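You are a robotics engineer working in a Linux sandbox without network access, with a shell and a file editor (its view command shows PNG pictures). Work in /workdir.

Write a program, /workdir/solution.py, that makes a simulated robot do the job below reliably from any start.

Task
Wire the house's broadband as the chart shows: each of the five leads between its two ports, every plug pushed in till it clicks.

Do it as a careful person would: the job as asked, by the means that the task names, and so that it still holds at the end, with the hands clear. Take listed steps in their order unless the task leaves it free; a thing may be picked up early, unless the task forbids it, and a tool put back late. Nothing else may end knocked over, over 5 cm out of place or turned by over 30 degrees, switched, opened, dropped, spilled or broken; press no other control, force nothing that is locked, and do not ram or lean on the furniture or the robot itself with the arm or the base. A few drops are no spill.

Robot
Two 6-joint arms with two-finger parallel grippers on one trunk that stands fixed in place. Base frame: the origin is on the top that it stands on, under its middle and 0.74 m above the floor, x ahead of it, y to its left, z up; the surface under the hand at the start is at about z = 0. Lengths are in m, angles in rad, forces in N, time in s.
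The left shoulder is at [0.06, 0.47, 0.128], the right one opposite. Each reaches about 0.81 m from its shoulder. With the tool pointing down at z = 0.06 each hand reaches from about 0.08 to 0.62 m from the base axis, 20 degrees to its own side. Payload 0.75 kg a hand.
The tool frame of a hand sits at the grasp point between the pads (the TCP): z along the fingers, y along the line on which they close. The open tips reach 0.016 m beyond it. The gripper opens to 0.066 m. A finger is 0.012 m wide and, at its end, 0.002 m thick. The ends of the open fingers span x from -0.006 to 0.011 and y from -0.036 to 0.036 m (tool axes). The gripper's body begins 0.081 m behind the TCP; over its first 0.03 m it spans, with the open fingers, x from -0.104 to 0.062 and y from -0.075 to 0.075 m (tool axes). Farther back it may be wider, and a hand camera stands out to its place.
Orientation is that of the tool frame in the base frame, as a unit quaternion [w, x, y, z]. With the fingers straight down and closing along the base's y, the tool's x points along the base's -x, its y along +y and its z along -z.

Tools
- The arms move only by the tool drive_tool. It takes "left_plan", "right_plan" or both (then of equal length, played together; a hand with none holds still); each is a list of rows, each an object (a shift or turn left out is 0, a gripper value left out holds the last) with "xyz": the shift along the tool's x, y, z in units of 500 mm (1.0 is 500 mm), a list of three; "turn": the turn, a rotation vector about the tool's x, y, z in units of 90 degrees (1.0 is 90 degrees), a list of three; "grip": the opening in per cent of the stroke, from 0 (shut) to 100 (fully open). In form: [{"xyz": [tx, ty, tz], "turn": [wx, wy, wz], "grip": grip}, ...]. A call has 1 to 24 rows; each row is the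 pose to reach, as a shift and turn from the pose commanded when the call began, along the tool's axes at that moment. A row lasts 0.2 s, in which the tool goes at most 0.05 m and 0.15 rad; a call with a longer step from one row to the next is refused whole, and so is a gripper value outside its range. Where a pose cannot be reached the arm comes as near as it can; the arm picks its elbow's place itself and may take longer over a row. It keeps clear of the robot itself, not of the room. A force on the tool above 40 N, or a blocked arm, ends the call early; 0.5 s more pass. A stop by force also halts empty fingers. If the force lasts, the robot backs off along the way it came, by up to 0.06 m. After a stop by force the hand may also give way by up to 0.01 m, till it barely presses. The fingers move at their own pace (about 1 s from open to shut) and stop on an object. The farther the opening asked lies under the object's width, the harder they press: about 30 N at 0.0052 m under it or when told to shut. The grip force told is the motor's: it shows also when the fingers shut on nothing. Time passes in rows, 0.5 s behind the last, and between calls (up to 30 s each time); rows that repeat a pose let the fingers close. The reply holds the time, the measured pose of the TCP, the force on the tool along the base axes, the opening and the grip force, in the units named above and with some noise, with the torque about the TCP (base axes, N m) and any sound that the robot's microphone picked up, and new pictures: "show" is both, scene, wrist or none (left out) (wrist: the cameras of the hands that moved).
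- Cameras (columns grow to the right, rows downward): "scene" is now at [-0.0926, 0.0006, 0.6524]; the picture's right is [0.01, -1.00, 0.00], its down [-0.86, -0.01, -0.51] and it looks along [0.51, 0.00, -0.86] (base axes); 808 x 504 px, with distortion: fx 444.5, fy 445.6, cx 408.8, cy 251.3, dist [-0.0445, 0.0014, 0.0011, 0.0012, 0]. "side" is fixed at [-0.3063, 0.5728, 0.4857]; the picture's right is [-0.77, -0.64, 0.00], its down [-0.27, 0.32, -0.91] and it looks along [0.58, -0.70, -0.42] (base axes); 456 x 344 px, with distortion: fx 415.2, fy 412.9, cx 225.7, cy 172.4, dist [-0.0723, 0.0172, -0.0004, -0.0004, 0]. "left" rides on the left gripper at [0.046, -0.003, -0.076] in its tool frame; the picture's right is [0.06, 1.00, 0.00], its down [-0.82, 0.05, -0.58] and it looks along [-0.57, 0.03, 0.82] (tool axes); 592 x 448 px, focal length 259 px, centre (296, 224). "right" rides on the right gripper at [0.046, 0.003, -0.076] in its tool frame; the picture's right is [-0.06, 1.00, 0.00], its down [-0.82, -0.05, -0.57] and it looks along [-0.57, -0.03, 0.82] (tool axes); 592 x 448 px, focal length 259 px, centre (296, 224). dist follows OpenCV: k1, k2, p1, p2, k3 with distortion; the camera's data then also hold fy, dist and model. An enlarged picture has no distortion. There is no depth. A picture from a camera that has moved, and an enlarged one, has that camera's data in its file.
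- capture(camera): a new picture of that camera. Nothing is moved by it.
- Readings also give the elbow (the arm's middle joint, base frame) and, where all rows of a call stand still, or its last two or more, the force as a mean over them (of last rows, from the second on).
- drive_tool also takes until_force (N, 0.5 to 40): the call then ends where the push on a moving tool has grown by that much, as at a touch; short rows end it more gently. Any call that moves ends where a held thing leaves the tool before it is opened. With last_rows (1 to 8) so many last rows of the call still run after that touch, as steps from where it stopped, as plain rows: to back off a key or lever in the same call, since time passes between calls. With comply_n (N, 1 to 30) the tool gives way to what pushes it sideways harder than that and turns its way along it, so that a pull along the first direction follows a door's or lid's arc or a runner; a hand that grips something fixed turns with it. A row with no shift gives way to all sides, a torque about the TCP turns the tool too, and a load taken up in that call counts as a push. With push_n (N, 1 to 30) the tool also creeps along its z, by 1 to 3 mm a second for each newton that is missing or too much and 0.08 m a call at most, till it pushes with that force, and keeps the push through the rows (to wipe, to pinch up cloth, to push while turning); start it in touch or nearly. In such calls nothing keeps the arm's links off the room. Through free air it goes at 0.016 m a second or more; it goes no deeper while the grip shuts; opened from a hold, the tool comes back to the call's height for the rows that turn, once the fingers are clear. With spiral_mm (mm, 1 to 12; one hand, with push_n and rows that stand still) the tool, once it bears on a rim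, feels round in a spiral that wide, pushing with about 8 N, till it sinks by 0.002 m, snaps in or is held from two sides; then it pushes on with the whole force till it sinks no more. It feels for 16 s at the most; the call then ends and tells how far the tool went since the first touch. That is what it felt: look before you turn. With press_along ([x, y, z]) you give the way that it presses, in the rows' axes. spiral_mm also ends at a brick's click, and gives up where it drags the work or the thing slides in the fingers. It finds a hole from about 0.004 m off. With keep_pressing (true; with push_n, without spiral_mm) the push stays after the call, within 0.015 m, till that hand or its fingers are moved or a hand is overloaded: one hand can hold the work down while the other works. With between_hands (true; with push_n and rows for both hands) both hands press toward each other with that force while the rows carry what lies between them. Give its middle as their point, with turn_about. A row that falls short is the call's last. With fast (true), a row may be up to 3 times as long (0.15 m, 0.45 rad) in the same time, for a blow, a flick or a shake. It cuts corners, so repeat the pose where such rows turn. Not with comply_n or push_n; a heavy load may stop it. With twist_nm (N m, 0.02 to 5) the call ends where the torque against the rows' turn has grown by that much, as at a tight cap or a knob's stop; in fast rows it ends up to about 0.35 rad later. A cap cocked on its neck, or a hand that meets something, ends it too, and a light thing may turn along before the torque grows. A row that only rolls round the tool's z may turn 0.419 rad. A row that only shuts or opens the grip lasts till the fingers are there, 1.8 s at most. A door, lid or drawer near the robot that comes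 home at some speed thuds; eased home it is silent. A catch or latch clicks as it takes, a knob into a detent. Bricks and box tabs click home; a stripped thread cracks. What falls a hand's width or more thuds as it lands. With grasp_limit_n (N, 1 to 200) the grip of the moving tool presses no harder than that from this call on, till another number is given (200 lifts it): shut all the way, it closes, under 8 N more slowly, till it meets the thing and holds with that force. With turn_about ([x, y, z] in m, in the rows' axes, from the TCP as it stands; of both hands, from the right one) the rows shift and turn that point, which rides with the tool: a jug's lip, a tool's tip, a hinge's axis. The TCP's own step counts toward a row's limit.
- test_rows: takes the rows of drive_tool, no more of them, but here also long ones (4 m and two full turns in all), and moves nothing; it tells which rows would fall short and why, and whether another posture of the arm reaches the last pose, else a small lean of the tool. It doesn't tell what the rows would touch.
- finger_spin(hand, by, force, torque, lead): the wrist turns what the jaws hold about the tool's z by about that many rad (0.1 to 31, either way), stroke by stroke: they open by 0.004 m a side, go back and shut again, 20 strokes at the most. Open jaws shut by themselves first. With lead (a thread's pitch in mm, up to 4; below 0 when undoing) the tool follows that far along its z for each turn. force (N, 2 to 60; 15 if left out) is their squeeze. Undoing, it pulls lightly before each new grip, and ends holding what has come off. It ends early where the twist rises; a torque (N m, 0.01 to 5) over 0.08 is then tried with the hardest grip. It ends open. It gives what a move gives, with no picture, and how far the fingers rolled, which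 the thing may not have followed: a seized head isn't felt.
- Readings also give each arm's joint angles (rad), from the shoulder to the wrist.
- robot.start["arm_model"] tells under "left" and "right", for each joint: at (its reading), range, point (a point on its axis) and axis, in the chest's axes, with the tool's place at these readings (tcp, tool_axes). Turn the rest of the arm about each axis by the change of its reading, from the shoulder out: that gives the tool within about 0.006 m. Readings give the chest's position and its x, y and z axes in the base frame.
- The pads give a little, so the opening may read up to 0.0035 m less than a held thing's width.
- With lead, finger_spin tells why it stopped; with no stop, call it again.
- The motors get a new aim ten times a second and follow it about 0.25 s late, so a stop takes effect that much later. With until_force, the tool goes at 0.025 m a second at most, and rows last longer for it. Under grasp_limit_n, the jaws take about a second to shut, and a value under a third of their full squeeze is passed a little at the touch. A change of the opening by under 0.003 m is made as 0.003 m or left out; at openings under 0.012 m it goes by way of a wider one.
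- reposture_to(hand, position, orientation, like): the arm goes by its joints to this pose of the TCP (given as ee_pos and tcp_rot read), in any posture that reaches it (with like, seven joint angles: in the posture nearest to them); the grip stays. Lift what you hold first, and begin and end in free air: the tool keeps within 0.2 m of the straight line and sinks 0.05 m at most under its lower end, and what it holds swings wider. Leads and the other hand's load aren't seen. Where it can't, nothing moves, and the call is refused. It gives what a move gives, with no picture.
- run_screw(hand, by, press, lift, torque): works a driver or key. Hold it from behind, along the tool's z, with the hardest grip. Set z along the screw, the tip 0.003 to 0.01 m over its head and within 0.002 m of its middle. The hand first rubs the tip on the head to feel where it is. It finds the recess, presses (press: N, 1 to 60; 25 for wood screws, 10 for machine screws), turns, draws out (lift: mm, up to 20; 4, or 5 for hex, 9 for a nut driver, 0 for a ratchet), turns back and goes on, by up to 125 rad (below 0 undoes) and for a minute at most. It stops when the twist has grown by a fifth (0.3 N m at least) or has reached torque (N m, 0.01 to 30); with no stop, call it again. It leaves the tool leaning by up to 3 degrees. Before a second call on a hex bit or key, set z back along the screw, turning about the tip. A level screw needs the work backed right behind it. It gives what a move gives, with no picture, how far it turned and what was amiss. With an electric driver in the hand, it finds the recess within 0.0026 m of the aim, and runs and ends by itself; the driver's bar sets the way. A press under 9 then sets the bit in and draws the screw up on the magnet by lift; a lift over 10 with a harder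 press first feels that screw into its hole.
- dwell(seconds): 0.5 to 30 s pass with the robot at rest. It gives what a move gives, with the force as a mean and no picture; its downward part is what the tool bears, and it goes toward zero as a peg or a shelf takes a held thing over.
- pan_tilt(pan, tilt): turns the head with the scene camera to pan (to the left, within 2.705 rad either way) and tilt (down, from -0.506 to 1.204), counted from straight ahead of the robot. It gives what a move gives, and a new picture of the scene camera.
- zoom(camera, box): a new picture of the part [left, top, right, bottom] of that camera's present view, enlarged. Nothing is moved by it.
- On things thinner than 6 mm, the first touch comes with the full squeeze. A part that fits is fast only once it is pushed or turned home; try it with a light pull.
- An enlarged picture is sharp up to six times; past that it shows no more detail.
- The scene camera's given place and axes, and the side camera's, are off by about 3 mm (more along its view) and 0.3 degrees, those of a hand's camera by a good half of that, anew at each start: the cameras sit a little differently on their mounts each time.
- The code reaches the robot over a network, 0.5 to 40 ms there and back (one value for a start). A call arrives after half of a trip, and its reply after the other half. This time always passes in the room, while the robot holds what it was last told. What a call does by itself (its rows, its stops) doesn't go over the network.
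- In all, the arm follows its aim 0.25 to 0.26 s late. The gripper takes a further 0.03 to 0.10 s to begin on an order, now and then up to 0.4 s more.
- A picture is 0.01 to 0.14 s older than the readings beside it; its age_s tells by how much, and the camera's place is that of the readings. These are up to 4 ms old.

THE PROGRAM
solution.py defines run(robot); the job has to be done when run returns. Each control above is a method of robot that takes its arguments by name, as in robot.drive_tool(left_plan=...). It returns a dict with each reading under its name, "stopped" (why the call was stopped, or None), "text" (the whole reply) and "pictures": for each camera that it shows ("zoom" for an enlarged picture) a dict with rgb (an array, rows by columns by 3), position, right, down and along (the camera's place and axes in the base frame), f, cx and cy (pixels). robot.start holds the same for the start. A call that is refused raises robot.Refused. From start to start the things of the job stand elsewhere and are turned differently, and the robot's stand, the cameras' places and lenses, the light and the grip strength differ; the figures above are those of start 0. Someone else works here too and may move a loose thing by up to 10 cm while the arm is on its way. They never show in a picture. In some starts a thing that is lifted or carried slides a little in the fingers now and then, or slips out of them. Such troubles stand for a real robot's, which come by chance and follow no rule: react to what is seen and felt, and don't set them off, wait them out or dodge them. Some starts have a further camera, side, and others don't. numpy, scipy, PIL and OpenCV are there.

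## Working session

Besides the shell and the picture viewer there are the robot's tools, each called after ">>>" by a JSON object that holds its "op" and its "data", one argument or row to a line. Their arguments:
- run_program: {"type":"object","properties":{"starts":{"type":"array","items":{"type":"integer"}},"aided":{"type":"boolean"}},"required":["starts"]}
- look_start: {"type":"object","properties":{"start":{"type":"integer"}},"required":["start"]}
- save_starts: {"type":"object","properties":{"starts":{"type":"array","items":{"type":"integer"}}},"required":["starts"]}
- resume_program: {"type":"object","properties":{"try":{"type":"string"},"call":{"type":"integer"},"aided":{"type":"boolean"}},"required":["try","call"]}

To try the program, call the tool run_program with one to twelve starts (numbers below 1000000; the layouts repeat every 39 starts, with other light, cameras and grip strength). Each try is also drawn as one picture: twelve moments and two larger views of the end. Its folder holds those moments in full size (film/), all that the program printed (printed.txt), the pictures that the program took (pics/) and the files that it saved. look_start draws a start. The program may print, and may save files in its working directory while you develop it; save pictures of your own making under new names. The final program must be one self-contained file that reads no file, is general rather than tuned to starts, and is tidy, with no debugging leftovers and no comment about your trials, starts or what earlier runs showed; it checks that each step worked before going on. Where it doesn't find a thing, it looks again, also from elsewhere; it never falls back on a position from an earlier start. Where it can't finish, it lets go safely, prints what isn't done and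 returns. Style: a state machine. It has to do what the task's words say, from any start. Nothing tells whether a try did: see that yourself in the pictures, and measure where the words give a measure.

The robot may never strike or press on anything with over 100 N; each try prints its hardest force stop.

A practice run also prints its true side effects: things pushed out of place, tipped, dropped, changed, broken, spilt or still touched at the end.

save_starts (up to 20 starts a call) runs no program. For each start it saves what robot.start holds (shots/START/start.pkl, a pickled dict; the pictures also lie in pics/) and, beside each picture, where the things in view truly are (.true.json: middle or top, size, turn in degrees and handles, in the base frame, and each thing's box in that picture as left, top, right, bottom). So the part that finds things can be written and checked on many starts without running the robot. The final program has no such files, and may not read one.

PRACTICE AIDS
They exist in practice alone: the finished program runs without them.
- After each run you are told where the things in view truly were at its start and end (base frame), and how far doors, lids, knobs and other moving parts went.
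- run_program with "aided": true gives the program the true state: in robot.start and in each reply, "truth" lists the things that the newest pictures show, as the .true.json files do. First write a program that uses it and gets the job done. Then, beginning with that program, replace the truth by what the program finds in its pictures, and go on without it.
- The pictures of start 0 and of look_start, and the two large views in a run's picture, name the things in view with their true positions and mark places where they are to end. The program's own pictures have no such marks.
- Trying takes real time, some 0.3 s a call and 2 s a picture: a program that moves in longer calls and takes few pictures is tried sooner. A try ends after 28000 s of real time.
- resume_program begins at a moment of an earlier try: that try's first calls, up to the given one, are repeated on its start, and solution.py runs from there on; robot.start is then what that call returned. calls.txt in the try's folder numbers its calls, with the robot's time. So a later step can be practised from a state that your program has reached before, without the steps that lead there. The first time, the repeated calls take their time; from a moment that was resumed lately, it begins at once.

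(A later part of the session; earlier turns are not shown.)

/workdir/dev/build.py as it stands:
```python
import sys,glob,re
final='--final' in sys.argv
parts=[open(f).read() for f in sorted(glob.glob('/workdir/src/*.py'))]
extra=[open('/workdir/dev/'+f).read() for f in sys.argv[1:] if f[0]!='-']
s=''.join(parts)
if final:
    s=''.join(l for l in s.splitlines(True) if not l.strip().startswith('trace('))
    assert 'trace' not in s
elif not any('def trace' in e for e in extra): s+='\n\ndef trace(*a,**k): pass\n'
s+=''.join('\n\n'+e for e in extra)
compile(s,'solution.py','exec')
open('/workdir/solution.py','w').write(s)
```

>>> {"op": "run_program", "data": {
  "starts": [1014,1015,1016,1017,1018,1019,1020,1021,1022,1023]
}}

```text
start 1014: the program ran to its end; ended at 673 s after 399 calls; force stops 0; side effects: none; picture: runs/081_start1014/film.png
truly, at the start (base frame, m): grey lead middle [0.264, 0.288, 0.003]; grey plug middle [0.388, 0.25, 0.006], turned -123.0 degrees; grey plug middle [0.349, 0.19, 0.006], turned -123.0 degrees; blue lead middle [0.191, -0.079, 0.004]; blue plug middle [0.323, -0.053, 0.006], turned -94.0 degrees; blue plug middle [0.306, -0.123, 0.006], turned -90.0 degrees; green lead middle [0.232, 0.116, 0.003]; green plug middle [0.359, 0.091, 0.006], turned -117.0 degrees; green plug middle [0.326, 0.027, 0.006], turned -117.0 degrees; yellow lead middle [0.129, -0.194, 0.003]; yellow plug middle [0.258, -0.195, 0.006], turned -106.0 degrees; yellow plug middle [0.238, -0.264, 0.006], turned -107.0 degrees; red lead middle [0.246, -0.072, 0.003]; red plug middle [0.37, -0.037, 0.006], turned -91.0 degrees; red plug middle [0.37, -0.109, 0.006], turned -91.0 degrees; wiring chart middle [0.642, -0.084, 0.173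], turned -90.0 degrees
truly, at the end (base frame, m): grey lead middle [0.304, 0.133, 0.029]; grey plug middle [0.424, 0.185, 0.054], turned -90.0 degrees; grey plug middle [0.424, 0.084, 0.054], turned -90.0 degrees; blue lead middle [0.306, -0.099, 0.026]; blue plug middle [0.424, -0.03, 0.054], turned -90.0 degrees; blue plug middle [0.424, -0.162, 0.054], turned -90.0 degrees; green lead middle [0.315, -0.084, 0.034]; green plug middle [0.424, 0.038, 0.054], turned -90.0 degrees; green plug middle [0.424, -0.204, 0.054], turned -90.0 degrees; yellow lead middle [0.308, -0.155, 0.03]; yellow plug middle [0.424, -0.064, 0.054], turned -90.0 degrees; yellow plug middle [0.423, -0.246, 0.054], turned -91.0 degrees; red lead middle [0.324, -0.142, 0.033]; red plug middle [0.424, 0.004, 0.054], turned -89.0 degrees; red plug middle [0.424, -0.288, 0.054], turned -91.0 degrees

start 1015: the program ran to its end; ended at 778 s after 444 calls; force stops 0; side effects: none; picture: runs/081_start1015/film.png
truly, at the start (base frame, m): grey lead middle [0.323, 0.365, 0.003]; grey plug middle [0.447, 0.401, 0.006], turned -90.0 degrees; grey plug middle [0.447, 0.329, 0.006], turned -90.0 degrees; blue lead middle [0.186, 0.013, 0.004]; blue plug middle [0.312, 0.053, 0.006], turned -85.0 degrees; blue plug middle [0.308, -0.012, 0.007], turned -86.0 degrees; green lead middle [0.265, 0.124, 0.003]; green plug middle [0.366, 0.205, 0.006], turned -67.0 degrees; green plug middle [0.393, 0.138, 0.006], turned -67.0 degrees; yellow lead middle [0.201, -0.24, 0.003]; yellow plug middle [0.3, -0.157, 0.006], turned -66.0 degrees; yellow plug middle [0.329, -0.222, 0.006], turned -66.0 degrees; red lead middle [0.292, -0.036, 0.003]; red plug middle [0.393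, 0.045, 0.006], turned -67.0 degrees; red plug middle [0.421, -0.022, 0.006], turned -67.0 degrees; wiring chart middle [0.696, 0.065, 0.173], turned -90.0 degrees
truly, at the end (base frame, m): grey lead middle [0.354, 0.233, 0.028]; grey plug middle [0.474, 0.285, 0.054], turned -90.0 degrees; grey plug middle [0.474, 0.184, 0.054], turned -90.0 degrees; blue lead middle [0.356, 0.0, 0.024]; blue plug middle [0.474, 0.07, 0.054], turned -89.0 degrees; blue plug middle [0.474, -0.062, 0.054], turned -90.0 degrees; green lead middle [0.364, 0.017, 0.033]; green plug middle [0.474, 0.138, 0.054], turned -90.0 degrees; green plug middle [0.474, -0.104, 0.054], turned -91.0 degrees; yellow lead middle [0.358, -0.055, 0.029]; yellow plug middle [0.474, 0.036, 0.054], turned -89.0 degrees; yellow plug middle [0.475, -0.146, 0.054], turned -90.0 degrees; red lead middle [0.375, -0.042, 0.033]; red plug middle [0.474, 0.104, 0.054], turned -88.0 degrees; red plug middle [0.474, -0.188, 0.054], turned -91.0 degrees
carry: the plug has slid too far in the fingers
straddle: the fingers did not get down beside the lead
straddle: the fingers did not get down beside the lead

start 1016: the program ran to its end; ended at 534 s after 319 calls; force stops 0; side effects: none; picture: runs/081_start1016/film.png
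truly, at the start (base frame, m): grey lead middle [0.308, 0.237, 0.003]; grey plug middle [0.437, 0.244, 0.006], turned -103.0 degrees; grey plug middle [0.421, 0.174, 0.006], turned -103.0 degrees; blue lead middle [0.162, -0.052, 0.003]; blue plug middle [0.292, -0.046, 0.006], turned -103.0 degrees; blue plug middle [0.274, -0.116, 0.007], turned -103.0 degrees; green lead middle [0.274, 0.093, 0.003]; green plug middle [0.403, 0.106, 0.006], turned -100.0 degrees; green plug middle [0.39, 0.035, 0.006], turned -101.0 degrees; yellow lead middle [0.299, -0.355, 0.003]; yellow plug middle [0.425, -0.326, 0.006], turned -93.0 degrees; yellow plug middle [0.421, -0.397, 0.006], turned -93.0 degrees; red lead middle [0.308, -0.126, 0.003]; red plug middle [0.436, -0.104, 0.006], turned -96.0 degrees; red plug middle [0.428, -0.176, 0.006], turned -96.0 degrees; wiring chart middle [0.698, -0.05, 0.173], turned -90.0 degrees
truly, at the end (base frame, m): grey lead middle [0.354, 0.134, 0.029]; grey plug middle [0.474, 0.186, 0.054], turned -91.0 degrees; grey plug middle [0.474, 0.084, 0.054], turned -91.0 degrees; blue lead middle [0.359, -0.089, 0.022]; blue plug middle [0.474, -0.03, 0.054], turned -90.0 degrees; blue plug middle [0.474, -0.162, 0.054], turned -89.0 degrees; green lead middle [0.365, -0.084, 0.033]; green plug middle [0.474, 0.038, 0.054], turned -90.0 degrees; green plug middle [0.475, -0.204, 0.054], turned -90.0 degrees; yellow lead middle [0.359, -0.155, 0.028]; yellow plug middle [0.474, -0.064, 0.054], turned -90.0 degrees; yellow plug middle [0.475, -0.246, 0.054], turned -90.0 degrees; red lead middle [0.376, -0.141, 0.029]; red plug middle [0.473, 0.004, 0.054], turned -89.0 degrees; red plug middle [0.475, -0.288, 0.054], turned -90.0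 degrees

start 1017: the program ran to its end; ended at 743 s after 421 calls; force stops 0; side effects: none; picture: runs/081_start1017/film.png
truly, at the start (base frame, m): grey lead middle [0.278, 0.363, 0.003]; grey plug middle [0.404, 0.392, 0.006], turned -93.0 degrees; grey plug middle [0.4, 0.32, 0.006], turned -93.0 degrees; blue lead middle [0.21, -0.042, 0.003]; blue plug middle [0.316, 0.032, 0.006], turned -71.0 degrees; blue plug middle [0.339, -0.036, 0.006], turned -71.0 degrees; green lead middle [0.279, 0.235, 0.003]; green plug middle [0.406, 0.26, 0.006], turned -95.0 degrees; green plug middle [0.4, 0.188, 0.006], turned -95.0 degrees; yellow lead middle [0.218, -0.245, 0.003]; yellow plug middle [0.334, -0.188, 0.006], turned -80.0 degrees; yellow plug middle [0.346, -0.259, 0.006], turned -80.0 degrees; red lead middle [0.275, 0.038, 0.004]; red plug middle [0.396, 0.086, 0.006], turned -84.0 degrees; red plug middle [0.403, 0.014, 0.006], turned -84.0 degrees; wiring chart middle [0.685, 0.096, 0.173], turned -91.0 degrees
truly, at the end (base frame, m): grey lead middle [0.354, 0.232, 0.029]; grey plug middle [0.474, 0.285, 0.054], turned -90.0 degrees; grey plug middle [0.474, 0.184, 0.054], turned -90.0 degrees; blue lead middle [0.355, 0.002, 0.028]; blue plug middle [0.474, 0.07, 0.054], turned -90.0 degrees; blue plug middle [0.474, -0.062, 0.054], turned -90.0 degrees; green lead middle [0.364, 0.017, 0.034]; green plug middle [0.474, 0.138, 0.054], turned -90.0 degrees; green plug middle [0.474, -0.104, 0.054], turned -90.0 degrees; yellow lead middle [0.358, -0.056, 0.029]; yellow plug middle [0.474, 0.036, 0.054], turned -89.0 degrees; yellow plug middle [0.474, -0.146, 0.054], turned -90.0 degrees; red lead middle [0.377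, -0.042, 0.028]; red plug middle [0.474, 0.104, 0.054], turned -90.0 degrees; red plug middle [0.474, -0.188, 0.054], turned -90.0 degrees
grasp: the fingers did not close on the lead alone
lift: the plug has slid too far in the fingers

start 1018: the program ran to its end; ended at 601 s after 360 calls; force stops 0; side effects: none; picture: runs/081_start1018/film.png
truly, at the start (base frame, m): grey lead middle [0.159, 0.253, 0.003]; grey plug middle [0.289, 0.26, 0.006], turned -103.0 degrees; grey plug middle [0.272, 0.19, 0.006], turned -103.0 degrees; blue lead middle [0.134, -0.035, 0.003]; blue plug middle [0.262, -0.052, 0.006], turned -114.0 degrees; blue plug middle [0.233, -0.118, 0.006], turned -114.0 degrees; green lead middle [0.228, 0.096, 0.003]; green plug middle [0.353, 0.13, 0.006], turned -91.0 degrees; green plug middle [0.352, 0.058, 0.006], turned -91.0 degrees; yellow lead middle [0.251, -0.263, 0.003]; yellow plug middle [0.356, -0.187, 0.006], turned -70.0 degrees; yellow plug middle [0.381, -0.254, 0.006], turned -70.0 degrees; red lead middle [0.234, -0.09, 0.005]; red plug middle [0.324, 0.0, 0.006], turned -61.0 degrees; red plug middle [0.359, -0.063, 0.006], turned -61.0 degrees; wiring chart middle [0.636, -0.092, 0.173], turned -90.0 degrees
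truly, at the end (base frame, m): grey lead middle [0.304, 0.131, 0.029]; grey plug middle [0.424, 0.185, 0.054], turned -89.0 degrees; grey plug middle [0.424, 0.084, 0.054], turned -90.0 degrees; blue lead middle [0.307, -0.078, 0.028]; blue plug middle [0.424, -0.03, 0.054], turned -90.0 degrees; blue plug middle [0.423, -0.161, 0.054], turned -92.0 degrees; green lead middle [0.314, -0.083, 0.035]; green plug middle [0.424, 0.038, 0.054], turned -90.0 degrees; green plug middle [0.424, -0.204, 0.054], turned -90.0 degrees; yellow lead middle [0.31, -0.171, 0.03]; yellow plug middle [0.424, -0.064, 0.054], turned -89.0 degrees; yellow plug middle [0.424, -0.246, 0.054], turned -90.0 degrees; red lead middle [0.323, -0.138, 0.032]; red plug middle [0.423, 0.004, 0.054], turned -89.0 degrees; red plug middle [0.424, -0.287, 0.054], turned -92.0 degrees

start 1019: the program ran to its end; ended at 611 s after 361 calls; force stops 0; side effects: none; picture: runs/081_start1019/film.png
truly, at the start (base frame, m): grey lead middle [0.17, 0.203, 0.004]; grey plug middle [0.295, 0.216, 0.006], turned -100.0 degrees; grey plug middle [0.29, 0.144, 0.006], turned -101.0 degrees; blue lead middle [0.183, -0.092, 0.003]; blue plug middle [0.314, -0.094, 0.006], turned -106.0 degrees; blue plug middle [0.29, -0.162, 0.006], turned -105.0 degrees; green lead middle [0.167, 0.158, 0.003]; green plug middle [0.294, 0.183, 0.006], turned -94.0 degrees; green plug middle [0.288, 0.111, 0.006], turned -94.0 degrees; yellow lead middle [0.079, -0.219, 0.003]; yellow plug middle [0.193, -0.158, 0.006], turned -78.0 degrees; yellow plug middle [0.208, -0.228, 0.006], turned -78.0 degrees; red lead middle [0.169, -0.051, 0.005]; red plug middle [0.273, 0.02, 0.006], turned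 -75.0 degrees; red plug middle [0.3, -0.043, 0.007], turned -71.0 degrees; wiring chart middle [0.595, -0.034, 0.173], turned -90.0 degrees
truly, at the end (base frame, m): grey lead middle [0.254, 0.181, 0.029]; grey plug middle [0.374, 0.235, 0.054], turned -90.0 degrees; grey plug middle [0.374, 0.134, 0.054], turned -90.0 degrees; blue lead middle [0.255, -0.043, 0.026]; blue plug middle [0.373, 0.02, 0.054], turned -89.0 degrees; blue plug middle [0.375, -0.112, 0.054], turned -90.0 degrees; green lead middle [0.265, -0.034, 0.035]; green plug middle [0.374, 0.088, 0.054], turned -90.0 degrees; green plug middle [0.375, -0.154, 0.054], turned -90.0 degrees; yellow lead middle [0.257, -0.105, 0.029]; yellow plug middle [0.373, -0.014, 0.054], turned -89.0 degrees; yellow plug middle [0.374, -0.196, 0.054], turned -90.0 degrees; red lead middle [0.274, -0.092, 0.033]; red plug middle [0.374, 0.054, 0.054], turned -88.0 degrees; red plug middle [0.374, -0.237, 0.054], turned -92.0 degrees

start 1020: the program ran to its end; ended at 581 s after 338 calls; force stops 0; side effects: none; picture: runs/081_start1020/film.png
truly, at the start (base frame, m): grey lead middle [0.309, 0.316, 0.003]; grey plug middle [0.438, 0.311, 0.006], turned -108.0 degrees; grey plug middle [0.415, 0.243, 0.006], turned -108.0 degrees; blue lead middle [0.182, -0.04, 0.003]; blue plug middle [0.309, -0.012, 0.006], turned -91.0 degrees; blue plug middle [0.304, -0.083, 0.006], turned -94.0 degrees; green lead middle [0.273, 0.157, 0.003]; green plug middle [0.404, 0.2, 0.006], turned -81.0 degrees; green plug middle [0.39, 0.13, 0.006], turned -83.0 degrees; yellow lead middle [0.19, -0.246, 0.003]; yellow plug middle [0.314, -0.209, 0.006], turned -89.0 degrees; yellow plug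 middle [0.315, -0.281, 0.006], turned -89.0 degrees; red lead middle [0.242, 0.041, 0.003]; red plug middle [0.346, 0.07, 0.006], turned -100.0 degrees; red plug middle [0.383, -0.001, 0.006], turned -99.0 degrees; wiring chart middle [0.7, -0.005, 0.173], turned -90.0 degrees
truly, at the end (base frame, m): grey lead middle [0.354, 0.182, 0.028]; grey plug middle [0.474, 0.235, 0.054], turned -90.0 degrees; grey plug middle [0.474, 0.134, 0.054], turned -90.0 degrees; blue lead middle [0.359, -0.031, 0.031]; blue plug middle [0.474, 0.02, 0.054], turned -90.0 degrees; blue plug middle [0.474, -0.112, 0.054], turned -90.0 degrees; green lead middle [0.366, -0.036, 0.03]; green plug middle [0.474, 0.088, 0.054], turned -90.0 degrees; green plug middle [0.474, -0.154, 0.054], turned -90.0 degrees; yellow lead middle [0.363, -0.087, 0.032]; yellow plug middle [0.474, -0.014, 0.054], turned -90.0 degrees; yellow plug middle [0.474, -0.196, 0.054], turned -91.0 degrees; red lead middle [0.375, -0.091, 0.031]; red plug middle [0.474, 0.054, 0.054], turned -89.0 degrees; red plug middle [0.474, -0.238, 0.054], turned -91.0 degrees

start 1021: the program ran to its end; ended at 719 s after 413 calls; force stops 0; side effects: none; picture: runs/081_start1021/film.png
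truly, at the start (base frame, m): grey lead middle [0.261, 0.342, 0.003]; grey plug middle [0.39, 0.349, 0.006], turned -103.0 degrees; grey plug middle [0.374, 0.279, 0.006], turned -103.0 degrees; blue lead middle [0.162, -0.153, 0.004]; blue plug middle [0.288, -0.102, 0.006], turned -80.0 degrees; blue plug middle [0.28, -0.172, 0.006], turned -78.0 degrees; green lead middle [0.249, 0.152, 0.003]; green plug middle [0.378, 0.157, 0.006], turned -104.0 degrees; green plug middle [0.361, 0.087, 0.006], turned -104.0 degrees; yellow lead middle [0.165, -0.238, 0.004]; yellow plug middle [0.286, -0.246, 0.006], turned -111.0 degrees; yellow plug middle [0.282, -0.3, 0.006], turned -105.0 degrees; red lead middle [0.25, -0.047, 0.003]; red plug middle [0.353, 0.031, 0.006], turned -69.0 degrees; red plug middle [0.379, -0.036, 0.006], turned -69.0 degrees; wiring chart middle [0.647, -0.002, 0.173], turned -89.0 degrees
truly, at the end (base frame, m): grey lead middle [0.303, 0.182, 0.029]; grey plug middle [0.423, 0.235, 0.054], turned -90.0 degrees; grey plug middle [0.424, 0.134, 0.054], turned -90.0 degrees; blue lead middle [0.309, -0.067, 0.023]; blue plug middle [0.424, 0.02, 0.054], turned -88.0 degrees; blue plug middle [0.423, -0.112, 0.054], turned -89.0 degrees; green lead middle [0.315, -0.031, 0.031]; green plug middle [0.424, 0.088, 0.054], turned -90.0 degrees; green plug middle [0.423, -0.153, 0.054], turned -92.0 degrees; yellow lead middle [0.308, -0.107, 0.03]; yellow plug middle [0.424, -0.014, 0.054], turned -90.0 degrees; yellow plug middle [0.425, -0.196, 0.054], turned -90.0 degrees; red lead middle [0.327, -0.09, 0.029]; red plug middle [0.424, 0.054, 0.054], turned -89.0 degrees; red plug middle [0.424, -0.238, 0.054], turned -91.0 degrees

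start 1022: the program ran to its end; ended at 824 s after 473 calls; force stops 0; side effects: none; picture: runs/081_start1022/film.png
truly, at the start (base frame, m): grey lead middle [0.272, 0.223, 0.004]; grey plug middle [0.403, 0.255, 0.006], turned -88.0 degrees; grey plug middle [0.388, 0.19, 0.007], turned -86.0 degrees; blue lead middle [0.171, -0.058, 0.003]; blue plug middle [0.299, -0.042, 0.006], turned -99.0 degrees; blue plug middle [0.288, -0.113, 0.006], turned -99.0 degrees; green lead middle [0.278, 0.145, 0.004]; green plug middle [0.4, 0.12, 0.006], turned -117.0 degrees; green plug middle [0.383, 0.068, 0.006], turned -113.0 degrees; yellow lead middle [0.276, -0.255, 0.003]; yellow plug middle [0.398, -0.212, 0.006], turned -86.0 degrees; yellow plug middle [0.402, -0.284, 0.006], turned -87.0 degrees; red lead middle [0.281, -0.037, 0.004]; red plug middle [0.409, -0.016, 0.006], turned -96.0 degrees; red plug middle [0.401, -0.088, 0.006], turned -96.0 degrees; wiring chart middle [0.697, -0.036, 0.173], turned -89.0 degrees
truly, at the end (base frame, m): grey lead middle [0.353, 0.132, 0.029]; grey plug middle [0.473, 0.185, 0.054], turned -90.0 degrees; grey plug middle [0.474, 0.084, 0.054], turned -90.0 degrees; blue lead middle [0.356, -0.103, 0.027]; blue plug middle [0.474, -0.03, 0.054], turned -90.0 degrees; blue plug middle [0.474, -0.162, 0.054], turned -90.0 degrees; green lead middle [0.364, -0.083, 0.034]; green plug middle [0.474, 0.038, 0.054], turned -90.0 degrees; green plug middle [0.474, -0.204, 0.054], turned -91.0 degrees; yellow lead middle [0.358, -0.157, 0.03]; yellow plug middle [0.474, -0.064, 0.054], turned -90.0 degrees; yellow plug middle [0.474, -0.246, 0.054], turned -90.0 degrees; red lead middle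 [0.376, -0.141, 0.028]; red plug middle [0.474, 0.004, 0.054], turned -90.0 degrees; red plug middle [0.473, -0.287, 0.054], turned -92.0 degrees
grasp: the fingers did not close on the lead alone

start 1023: the program ran to its end; ended at 690 s after 395 calls; force stops 0; side effects: none; picture: runs/081_start1023/film.png
truly, at the start (base frame, m): grey lead middle [0.094, 0.225, 0.004]; grey plug middle [0.229, 0.224, 0.006], turned -107.0 degrees; grey plug middle [0.193, 0.147, 0.007], turned -108.0 degrees; blue lead middle [0.134, -0.092, 0.003]; blue plug middle [0.262, -0.077, 0.006], turned -99.0 degrees; blue plug middle [0.25, -0.148, 0.006], turned -99.0 degrees; green lead middle [0.2, 0.165, 0.003]; green plug middle [0.324, 0.203, 0.006], turned -89.0 degrees; green plug middle [0.325, 0.131, 0.006], turned -89.0 degrees; yellow lead middle [0.229, -0.283, 0.003]; yellow plug middle [0.356, -0.308, 0.006], turned -117.0 degrees; yellow plug middle [0.323, -0.372, 0.006], turned -117.0 degrees; red lead middle [0.213, 0.019, 0.003]; red plug middle [0.321, 0.09, 0.006], turned -73.0 degrees; red plug middle [0.343, 0.021, 0.006], turned -73.0 degrees; wiring chart middle [0.599, -0.008, 0.173], turned -90.0 degrees
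truly, at the end (base frame, m): grey lead middle [0.254, 0.182, 0.028]; grey plug middle [0.374, 0.235, 0.054], turned -90.0 degrees; grey plug middle [0.374, 0.134, 0.054], turned -90.0 degrees; blue lead middle [0.256, -0.048, 0.026]; blue plug middle [0.374, 0.02, 0.054], turned -90.0 degrees; blue plug middle [0.374, -0.112, 0.054], turned -91.0 degrees; green lead middle [0.265, -0.033, 0.034]; green plug middle [0.374, 0.088, 0.054], turned -90.0 degrees; green plug middle [0.374, -0.154, 0.054], turned -90.0 degrees; yellow lead middle [0.258, -0.106, 0.03]; yellow plug middle [0.374, -0.014, 0.054], turned -89.0 degrees; yellow plug middle [0.374, -0.196, 0.054], turned -91.0 degrees; red lead middle [0.274, -0.092, 0.033]; red plug middle [0.374, 0.054, 0.054], turned -89.0 degrees; red plug middle [0.374, -0.238, 0.054], turned -90.0 degrees
```

```bash
cd /workdir && md5sum solution.py && cp solution.py /tmp/sol_before.py && python3 dev/build.py --final && md5sum solution.py && cmp solution.py /tmp/sol_before.py && wc -l solution.py && sed -n 1,60p solution.py && ls | tail -30
```

```text
ef8b720c3c16b4d086b906f89051e45a  solution.py
ef8b720c3c16b4d086b906f89051e45a  solution.py
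1891 solution.py
"""Wires the broadband board: each of the five leads between the two ports that the chart gives it.

The head camera finds the ports, reads the chart and, before each errand, surveys the table. The Planner
chooses an errand: to wire a plug, or first to lay it clear, to draw it out from under other leads, or to
shift or turn over its whole lead. The Job, a state machine, carries it out. A hand's camera guides the
fingers onto the plug and the plug's tip into its port, and the push grows till the click is heard.
"""

import itertools
from contextlib import suppress
from dataclasses import dataclass, replace

import cv2
import numpy as np
from scipy import ndimage
from scipy.optimize import linear_sum_assignment
from scipy.spatial.transform import Rotation

MM = 0.001
DEG = np.pi / 180


# ------------------------------------------------------------------ geometry

def rot(vector):
    return Rotation.from_rotvec(vector).as_matrix()


def rotvec(matrix):
    return Rotation.from_matrix(matrix).as_rotvec()


def pose(position=(0, 0, 0), turn=(0, 0, 0)):
    """A 4 x 4 pose from a position and a rotation vector or matrix."""
    T = np.eye(4)
    T[:3, :3] = turn if np.ndim(turn) == 2 else rot(turn)
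    T[:3, 3] = position
    return T


def flat_pose(x, y, z, yaw):
    return pose((x, y, z), (0, 0, yaw))


def inv(T):
    return pose(-T[:3, :3].T @ T[:3, 3], T[:3, :3].T)


def move(T, points):
    return np.asarray(points) @ T[:3, :3].T + T[:3, 3]


def difference(A, B):
    """Shift and turn that take pose A to pose B, along the axes of A."""
    D = inv(A) @ B
    return np.r_[D[:3, 3], rotvec(D[:3, :3])]


def stepped(T, step):
    return T @ pose(step[:3], step[3:])
dev
pics
runs
shots
solution.py
src
start0
```

>>> {"op": "run_program", "data": {
  "starts": [1024,1025,1026,1027,1028,1029,1030,1031,1032,1033]
}}

```text
start 1024: the program ran to its end; ended at 652 s after 374 calls; force stops 0; side effects: none; picture: runs/082_start1024/film.png
truly, at the start (base frame, m): grey lead middle [0.185, 0.287, 0.003]; grey plug middle [0.313, 0.27, 0.006], turned -114.0 degrees; grey plug middle [0.284, 0.204, 0.006], turned -114.0 degrees; blue lead middle [0.174, -0.037, 0.004]; blue plug middle [0.3, 0.003, 0.006], turned -89.0 degrees; blue plug middle [0.297, -0.071, 0.006], turned -87.0 degrees; green lead middle [0.235, 0.108, 0.003]; green plug middle [0.349, 0.168, 0.006], turned -78.0 degrees; green plug middle [0.364, 0.098, 0.006], turned -78.0 degrees; yellow lead middle [0.196, -0.26, 0.003]; yellow plug middle [0.324, -0.242, 0.006], turned -98.0 degrees; yellow plug middle [0.314, -0.313, 0.006], turned -98.0 degrees; red lead middle [0.241, -0.018, 0.003]; red plug middle [0.358, 0.028, 0.006], turned -88.0 degrees; red plug middle [0.373, -0.043, 0.006], turned -85.0 degrees; wiring chart middle [0.634, -0.025, 0.173], turned -90.0 degrees
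truly, at the end (base frame, m): grey lead middle [0.304, 0.184, 0.028]; grey plug middle [0.423, 0.236, 0.054], turned -92.0 degrees; grey plug middle [0.424, 0.134, 0.054], turned -91.0 degrees; blue lead middle [0.306, -0.05, 0.026]; blue plug middle [0.424, 0.02, 0.054], turned -89.0 degrees; blue plug middle [0.424, -0.112, 0.054], turned -90.0 degrees; green lead middle [0.315, -0.033, 0.034]; green plug middle [0.424, 0.088, 0.054], turned -91.0 degrees; green plug middle [0.424, -0.154, 0.054], turned -91.0 degrees; yellow lead middle [0.308, -0.105, 0.03]; yellow plug middle [0.424, -0.014, 0.054], turned -89.0 degrees; yellow plug middle [0.424, -0.196, 0.054], turned -90.0 degrees; red lead middle [0.324, -0.093, 0.033]; red plug middle [0.424, 0.053, 0.054], turned -89.0 degrees; red plug middle [0.424, -0.238, 0.054], turned -91.0 degrees
lift: the plug does not show in the fingers as it should

start 1025: the program ran to its end; ended at 660 s after 379 calls; force stops 0; side effects: none; picture: runs/082_start1025/film.png
truly, at the start (base frame, m): grey lead middle [0.224, 0.264, 0.003]; grey plug middle [0.353, 0.249, 0.006], turned -113.0 degrees; grey plug middle [0.325, 0.183, 0.006], turned -113.0 degrees; blue lead middle [0.159, -0.085, 0.004]; blue plug middle [0.286, -0.06, 0.007], turned -95.0 degrees; blue plug middle [0.28, -0.132, 0.006], turned -95.0 degrees; green lead middle [0.295, 0.113, 0.003]; green plug middle [0.424, 0.103, 0.006], turned -111.0 degrees; green plug middle [0.399, 0.036, 0.006], turned -111.0 degrees; yellow lead middle [0.301, -0.192, 0.003]; yellow plug middle [0.427, -0.167, 0.006], turned -95.0 degrees; yellow plug middle [0.421, -0.239, 0.006], turned -95.0 degrees; red lead middle [0.279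, -0.059, 0.006]; red plug middle [0.377, -0.029, 0.006], turned -62.0 degrees; red plug middle [0.411, -0.093, 0.006], turned -62.0 degrees; wiring chart middle [0.684, -0.106, 0.173], turned -89.0 degrees
truly, at the end (base frame, m): grey lead middle [0.353, 0.134, 0.029]; grey plug middle [0.474, 0.185, 0.054], turned -91.0 degrees; grey plug middle [0.473, 0.084, 0.054], turned -91.0 degrees; blue lead middle [0.356, -0.099, 0.025]; blue plug middle [0.474, -0.03, 0.054], turned -89.0 degrees; blue plug middle [0.474, -0.162, 0.054], turned -90.0 degrees; green lead middle [0.365, -0.082, 0.032]; green plug middle [0.474, 0.038, 0.054], turned -89.0 degrees; green plug middle [0.474, -0.204, 0.054], turned -91.0 degrees; yellow lead middle [0.359, -0.156, 0.03]; yellow plug middle [0.474, -0.064, 0.054], turned -89.0 degrees; yellow plug middle [0.474, -0.246, 0.054], turned -89.0 degrees; red lead middle [0.377, -0.13, 0.033]; red plug middle [0.473, 0.004, 0.054], turned -89.0 degrees; red plug middle [0.473, -0.287, 0.054], turned -92.0 degrees

start 1026: the program ran to its end; ended at 639 s after 356 calls; force stops 0; side effects: none; picture: runs/082_start1026/film.png
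truly, at the start (base frame, m): grey lead middle [0.26, 0.418, 0.003]; grey plug middle [0.383, 0.377, 0.006], turned -124.0 degrees; grey plug middle [0.342, 0.318, 0.006], turned -124.0 degrees; blue lead middle [0.261, -0.029, 0.003]; blue plug middle [0.39, -0.024, 0.006], turned -104.0 degrees; blue plug middle [0.373, -0.093, 0.006], turned -104.0 degrees; green lead middle [0.313, 0.21, 0.003]; green plug middle [0.438, 0.241, 0.006], turned -92.0 degrees; green plug middle [0.436, 0.169, 0.006], turned -92.0 degrees; yellow lead middle [0.243, -0.204, 0.003]; yellow plug middle [0.371, -0.222, 0.006], turned -114.0 degrees; yellow plug middle [0.341, -0.287, 0.006], turned -114.0 degrees; red lead middle [0.277, 0.09, 0.003]; red plug middle [0.404, 0.119, 0.006], turned -93.0 degrees; red plug middle [0.4, 0.047, 0.006], turned -93.0 degrees; wiring chart middle [0.685, 0.067, 0.173], turned -89.0 degrees
truly, at the end (base frame, m): grey lead middle [0.353, 0.232, 0.029]; grey plug middle [0.473, 0.285, 0.054], turned -90.0 degrees; grey plug middle [0.474, 0.184, 0.054], turned -90.0 degrees; blue lead middle [0.356, 0.003, 0.026]; blue plug middle [0.474, 0.07, 0.054], turned -90.0 degrees; blue plug middle [0.474, -0.062, 0.054], turned -89.0 degrees; green lead middle [0.364, 0.017, 0.034]; green plug middle [0.473, 0.138, 0.054], turned -90.0 degrees; green plug middle [0.474, -0.104, 0.054], turned -91.0 degrees; yellow lead middle [0.357, -0.056, 0.029]; yellow plug middle [0.473, 0.036, 0.054], turned -89.0 degrees; yellow plug middle [0.474, -0.146, 0.054], turned -91.0 degrees; red lead middle [0.374, -0.043, 0.033]; red plug middle [0.474, 0.103, 0.054], turned -88.0 degrees; red plug middle [0.474, -0.187, 0.054], turned -92.0 degrees

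start 1027: the program ran to its end; ended at 686 s after 395 calls; force stops 0; side effects: none; picture: runs/082_start1027/film.png
truly, at the start (base frame, m): grey lead middle [0.028, 0.252, 0.003]; grey plug middle [0.154, 0.279, 0.006], turned -94.0 degrees; grey plug middle [0.15, 0.208, 0.006], turned -94.0 degrees; blue lead middle [0.133, -0.115, 0.003]; blue plug middle [0.253, -0.065, 0.006], turned -84.0 degrees; blue plug middle [0.261, -0.137, 0.006], turned -84.0 degrees; green lead middle [0.124, 0.231, 0.004]; green plug middle [0.249, 0.264, 0.006], turned -91.0 degrees; green plug middle [0.247, 0.193, 0.006], turned -91.0 degrees; yellow lead middle [0.144, -0.233, 0.003]; yellow plug middle [0.261, -0.178, 0.006], turned -81.0 degrees; yellow plug middle [0.272, -0.249, 0.006], turned -81.0 degrees; red lead middle [0.149, 0.054, 0.003]; red plug middle [0.257, 0.125, 0.006], turned -73.0 degrees; red plug middle [0.278, 0.056, 0.006], turned -73.0 degrees; wiring chart middle [0.538, 0.064, 0.173], turned -91.0 degrees
truly, at the end (base frame, m): grey lead middle [0.204, 0.237, 0.029]; grey plug middle [0.324, 0.285, 0.054], turned -90.0 degrees; grey plug middle [0.324, 0.184, 0.054], turned -90.0 degrees; blue lead middle [0.206, 0.003, 0.025]; blue plug middle [0.324, 0.07, 0.054], turned -90.0 degrees; blue plug middle [0.324, -0.062, 0.054], turned -90.0 degrees; green lead middle [0.215, 0.017, 0.033]; green plug middle [0.324, 0.138, 0.054], turned -90.0 degrees; green plug middle [0.324, -0.104, 0.054], turned -90.0 degrees; yellow lead middle [0.209, -0.058, 0.026]; yellow plug middle [0.324, 0.036, 0.054], turned -90.0 degrees; yellow plug middle [0.324, -0.146, 0.054], turned -90.0 degrees; red lead middle [0.226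, -0.048, 0.035]; red plug middle [0.324, 0.104, 0.054], turned -90.0 degrees; red plug middle [0.324, -0.188, 0.054], turned -91.0 degrees

start 1028: the program ran to its end; ended at 649 s after 380 calls; force stops 0; side effects: none; picture: runs/082_start1028/film.png
truly, at the start (base frame, m): grey lead middle [0.036, 0.138, 0.003]; grey plug middle [0.144, 0.209, 0.006], turned -73.0 degrees; grey plug middle [0.166, 0.14, 0.006], turned -73.0 degrees; blue lead middle [0.162, -0.02, 0.004]; blue plug middle [0.289, 0.001, 0.006], turned -95.0 degrees; blue plug middle [0.282, -0.071, 0.006], turned -95.0 degrees; green lead middle [0.13, 0.117, 0.004]; green plug middle [0.241, 0.158, 0.006], turned -74.0 degrees; green plug middle [0.261, 0.089, 0.006], turned -74.0 degrees; yellow lead middle [0.08, -0.253, 0.003]; yellow plug middle [0.208, -0.242, 0.006], turned -101.0 degrees; yellow plug middle [0.195, -0.313, 0.006], turned -101.0 degrees; red lead middle [0.156, 0.021, 0.003]; red plug middle [0.284, 0.036, 0.006], turned -99.0 degrees; red plug middle [0.273, -0.035, 0.006], turned -99.0 degrees; wiring chart middle [0.545, 0.0, 0.173], turned -90.0 degrees
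truly, at the end (base frame, m): grey lead middle [0.204, 0.188, 0.029]; grey plug middle [0.324, 0.235, 0.054], turned -90.0 degrees; grey plug middle [0.324, 0.134, 0.054], turned -90.0 degrees; blue lead middle [0.206, -0.047, 0.025]; blue plug middle [0.324, 0.02, 0.054], turned -90.0 degrees; blue plug middle [0.324, -0.112, 0.054], turned -90.0 degrees; green lead middle [0.217, -0.021, 0.033]; green plug middle [0.324, 0.088, 0.054], turned -90.0 degrees; green plug middle [0.324, -0.154, 0.054], turned -91.0 degrees; yellow lead middle [0.208, -0.103, 0.029]; yellow plug middle [0.324, -0.014, 0.054], turned -90.0 degrees; yellow plug middle [0.324, -0.196, 0.054], turned -91.0 degrees; red lead middle [0.225, -0.089, 0.033]; red plug middle [0.324, 0.054, 0.054], turned -89.0 degrees; red plug middle [0.324, -0.238, 0.054], turned -91.0 degrees

start 1029: the program ran to its end; ended at 692 s after 401 calls; force stops 0; side effects: none; picture: runs/082_start1029/film.png
truly, at the start (base frame, m): grey lead middle [0.284, 0.323, 0.003]; grey plug middle [0.408, 0.285, 0.006], turned -123.0 degrees; grey plug middle [0.368, 0.225, 0.006], turned -123.0 degrees; blue lead middle [0.203, -0.109, 0.003]; blue plug middle [0.322, -0.058, 0.006], turned -81.0 degrees; blue plug middle [0.331, -0.129, 0.006], turned -83.0 degrees; green lead middle [0.287, 0.052, 0.003]; green plug middle [0.399, 0.121, 0.006], turned -73.0 degrees; green plug middle [0.412, 0.056, 0.006], turned -72.0 degrees; yellow lead middle [0.252, -0.394, 0.003]; yellow plug middle [0.339, -0.298, 0.006], turned -58.0 degrees; yellow plug middle [0.377, -0.359, 0.006], turned -58.0 degrees; red lead middle [0.299, -0.03, 0.005]; red plug middle [0.427, -0.044, 0.006],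 turned -111.0 degrees; red plug middle [0.404, -0.105, 0.006], turned -111.0 degrees; wiring chart middle [0.683, -0.046, 0.173], turned -89.0 degrees
truly, at the end (base frame, m): grey lead middle [0.354, 0.133, 0.029]; grey plug middle [0.474, 0.185, 0.054], turned -90.0 degrees; grey plug middle [0.474, 0.084, 0.054], turned -90.0 degrees; blue lead middle [0.356, -0.101, 0.026]; blue plug middle [0.474, -0.031, 0.054], turned -88.0 degrees; blue plug middle [0.474, -0.162, 0.054], turned -90.0 degrees; green lead middle [0.364, -0.083, 0.034]; green plug middle [0.474, 0.038, 0.054], turned -90.0 degrees; green plug middle [0.474, -0.204, 0.054], turned -91.0 degrees; yellow lead middle [0.358, -0.155, 0.03]; yellow plug middle [0.474, -0.064, 0.054], turned -90.0 degrees; yellow plug middle [0.474, -0.246, 0.054], turned -90.0 degrees; red lead middle [0.379, -0.146, 0.035]; red plug middle [0.474, 0.004, 0.054], turned -89.0 degrees; red plug middle [0.473, -0.287, 0.054], turned -92.0 degrees

start 1030: the program ran to its end; ended at 556 s after 337 calls; force stops 0; side effects: none; picture: runs/082_start1030/film.png
truly, at the start (base frame, m): grey lead middle [0.312, 0.275, 0.003]; grey plug middle [0.423, 0.342, 0.006], turned -75.0 degrees; grey plug middle [0.442, 0.272, 0.006], turned -75.0 degrees; blue lead middle [0.239, -0.18, 0.003]; blue plug middle [0.364, -0.148, 0.006], turned -92.0 degrees; blue plug middle [0.362, -0.22, 0.006], turned -92.0 degrees; green lead middle [0.252, 0.04, 0.003]; green plug middle [0.348, 0.126, 0.006], turned -64.0 degrees; green plug middle [0.379, 0.062, 0.006], turned -64.0 degrees; yellow lead middle [0.214, -0.291, 0.003]; yellow plug middle [0.342, -0.313, 0.006], turned -116.0 degrees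; yellow plug middle [0.31, -0.378, 0.006], turned -116.0 degrees; red lead middle [0.26, -0.075, 0.003]; red plug middle [0.386, -0.045, 0.006], turned -92.0 degrees; red plug middle [0.383, -0.117, 0.006], turned -92.0 degrees; wiring chart middle [0.635, -0.041, 0.173], turned -91.0 degrees
truly, at the end (base frame, m): grey lead middle [0.304, 0.133, 0.029]; grey plug middle [0.424, 0.185, 0.054], turned -91.0 degrees; grey plug middle [0.424, 0.084, 0.054], turned -91.0 degrees; blue lead middle [0.305, -0.097, 0.025]; blue plug middle [0.424, -0.03, 0.054], turned -90.0 degrees; blue plug middle [0.423, -0.162, 0.054], turned -90.0 degrees; green lead middle [0.315, -0.083, 0.033]; green plug middle [0.424, 0.038, 0.054], turned -89.0 degrees; green plug middle [0.424, -0.204, 0.054], turned -91.0 degrees; yellow lead middle [0.307, -0.154, 0.031]; yellow plug middle [0.424, -0.064, 0.054], turned -89.0 degrees; yellow plug middle [0.424, -0.246, 0.054], turned -89.0 degrees; red lead middle [0.324, -0.143, 0.033]; red plug middle [0.423, 0.003, 0.054], turned -88.0 degrees; red plug middle [0.424, -0.288, 0.054], turned -92.0 degrees

start 1031: the program ran to its end; ended at 663 s after 383 calls; force stops 0; side effects: none; picture: runs/082_start1031/film.png
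truly, at the start (base frame, m): grey lead middle [0.326, 0.361, 0.003]; grey plug middle [0.451, 0.395, 0.006], turned -91.0 degrees; grey plug middle [0.45, 0.323, 0.006], turned -91.0 degrees; blue lead middle [0.227, -0.135, 0.003]; blue plug middle [0.35, -0.109, 0.006], turned -92.0 degrees; blue plug middle [0.352, -0.178, 0.006], turned -97.0 degrees; green lead middle [0.217, 0.194, 0.003]; green plug middle [0.346, 0.205, 0.006], turned -102.0 degrees; green plug middle [0.332, 0.134, 0.006], turned -102.0 degrees; yellow lead middle [0.246, -0.328, 0.003]; yellow plug middle [0.366, -0.278, 0.006], turned -83.0 degrees; yellow plug middle [0.374, -0.349, 0.006], turned -83.0 degrees; red lead middle [0.193, -0.018, 0.003]; red plug middle [0.331, 0.006, 0.006], turned -89.0 degrees; red plug middle [0.303, -0.056, 0.006], turned -88.0 degrees; wiring chart middle [0.642, 0.052, 0.173], turned -91.0 degrees
truly, at the end (base frame, m): grey lead middle [0.304, 0.183, 0.028]; grey plug middle [0.424, 0.235, 0.054], turned -91.0 degrees; grey plug middle [0.424, 0.134, 0.054], turned -90.0 degrees; blue lead middle [0.305, -0.047, 0.026]; blue plug middle [0.424, 0.02, 0.054], turned -89.0 degrees; blue plug middle [0.423, -0.112, 0.054], turned -90.0 degrees; green lead middle [0.315, -0.033, 0.034]; green plug middle [0.424, 0.088, 0.054], turned -90.0 degrees; green plug middle [0.424, -0.154, 0.054], turned -90.0 degrees; yellow lead middle [0.308, -0.105, 0.029]; yellow plug middle [0.424, -0.014, 0.054], turned -90.0 degrees; yellow plug middle [0.423, -0.196, 0.054], turned -90.0 degrees; red lead middle [0.324, -0.093, 0.033]; red plug middle [0.424, 0.053, 0.054], turned -88.0 degrees; red plug middle [0.424, -0.238, 0.054], turned -91.0 degrees

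start 1032: the program ran to its end; ended at 630 s after 369 calls; force stops 0; side effects: none; picture: runs/082_start1032/film.png
truly, at the start (base frame, m): grey lead middle [0.149, 0.275, 0.004]; grey plug middle [0.285, 0.302, 0.006], turned -90.0 degrees; grey plug middle [0.261, 0.233, 0.006], turned -90.0 degrees; blue lead middle [0.099, -0.131, 0.003]; blue plug middle [0.225, -0.103, 0.006], turned -94.0 degrees; blue plug middle [0.221, -0.175, 0.006], turned -94.0 degrees; green lead middle [0.117, 0.195, 0.004]; green plug middle [0.233, 0.147, 0.006], turned -129.0 degrees; green plug middle [0.197, 0.094, 0.006], turned -126.0 degrees; yellow lead middle [0.143, -0.277, 0.003]; yellow plug middle [0.271, -0.256, 0.006], turned -97.0 degrees; yellow plug middle [0.262, -0.328, 0.006], turned -97.0 degrees; red lead middle [0.147, -0.032, 0.003]; red plug middle [0.258, 0.036, 0.006], turned -74.0 degrees; red plug middle [0.277, -0.034, 0.006], turned -75.0 degrees; wiring chart middle [0.548, -0.036, 0.173], turned -90.0 degrees
truly, at the end (base frame, m): grey lead middle [0.204, 0.188, 0.029]; grey plug middle [0.324, 0.235, 0.054], turned -90.0 degrees; grey plug middle [0.324, 0.134, 0.054], turned -90.0 degrees; blue lead middle [0.211, -0.07, 0.022]; blue plug middle [0.324, 0.02, 0.054], turned -88.0 degrees; blue plug middle [0.324, -0.112, 0.054], turned -90.0 degrees; green lead middle [0.215, -0.033, 0.033]; green plug middle [0.324, 0.088, 0.054], turned -90.0 degrees; green plug middle [0.325, -0.154, 0.054], turned -90.0 degrees; yellow lead middle [0.208, -0.105, 0.03]; yellow plug middle [0.324, -0.014, 0.054], turned -90.0 degrees; yellow plug middle [0.325, -0.196, 0.054], turned -90.0 degrees; red lead middle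 [0.225, -0.09, 0.028]; red plug middle [0.324, 0.053, 0.054], turned -88.0 degrees; red plug middle [0.324, -0.237, 0.054], turned -92.0 degrees

start 1033: the program ran to its end; ended at 599 s after 344 calls; force stops 0; side effects: none; picture: runs/082_start1033/film.png
truly, at the start (base frame, m): grey lead middle [0.328, 0.411, 0.003]; grey plug middle [0.456, 0.422, 0.006], turned -101.0 degrees; grey plug middle [0.442, 0.352, 0.006], turned -101.0 degrees; blue lead middle [0.269, -0.063, 0.003]; blue plug middle [0.398, -0.047, 0.006], turned -99.0 degrees; blue plug middle [0.386, -0.118, 0.006], turned -99.0 degrees; green lead middle [0.263, 0.268, 0.003]; green plug middle [0.393, 0.27, 0.006], turned -106.0 degrees; green plug middle [0.373, 0.2, 0.006], turned -106.0 degrees; yellow lead middle [0.223, -0.273, 0.003]; yellow plug middle [0.334, -0.207, 0.006], turned -75.0 degrees; yellow plug middle [0.353, -0.276, 0.006], turned -75.0 degrees; red lead middle [0.272, 0.063, 0.003]; red plug middle [0.401, 0.071, 0.006], turned -102.0 degrees; red plug middle [0.386, 0.001, 0.006], turned -102.0 degrees; wiring chart middle [0.698, 0.059, 0.173], turned -91.0 degrees
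truly, at the end (base frame, m): grey lead middle [0.354, 0.233, 0.029]; grey plug middle [0.474, 0.285, 0.054], turned -90.0 degrees; grey plug middle [0.474, 0.184, 0.054], turned -90.0 degrees; blue lead middle [0.355, 0.007, 0.026]; blue plug middle [0.474, 0.07, 0.054], turned -90.0 degrees; blue plug middle [0.473, -0.062, 0.054], turned -90.0 degrees; green lead middle [0.364, 0.016, 0.034]; green plug middle [0.473, 0.138, 0.054], turned -90.0 degrees; green plug middle [0.474, -0.104, 0.054], turned -90.0 degrees; yellow lead middle [0.358, -0.055, 0.029]; yellow plug middle [0.474, 0.036, 0.054], turned -89.0 degrees; yellow plug middle [0.475, -0.146, 0.054], turned -90.0 degrees; red lead middle [0.374, -0.044, 0.033]; red plug middle [0.473, 0.103, 0.054], turned -88.0 degrees; red plug middle [0.474, -0.187, 0.054], turned -92.0 degrees
```

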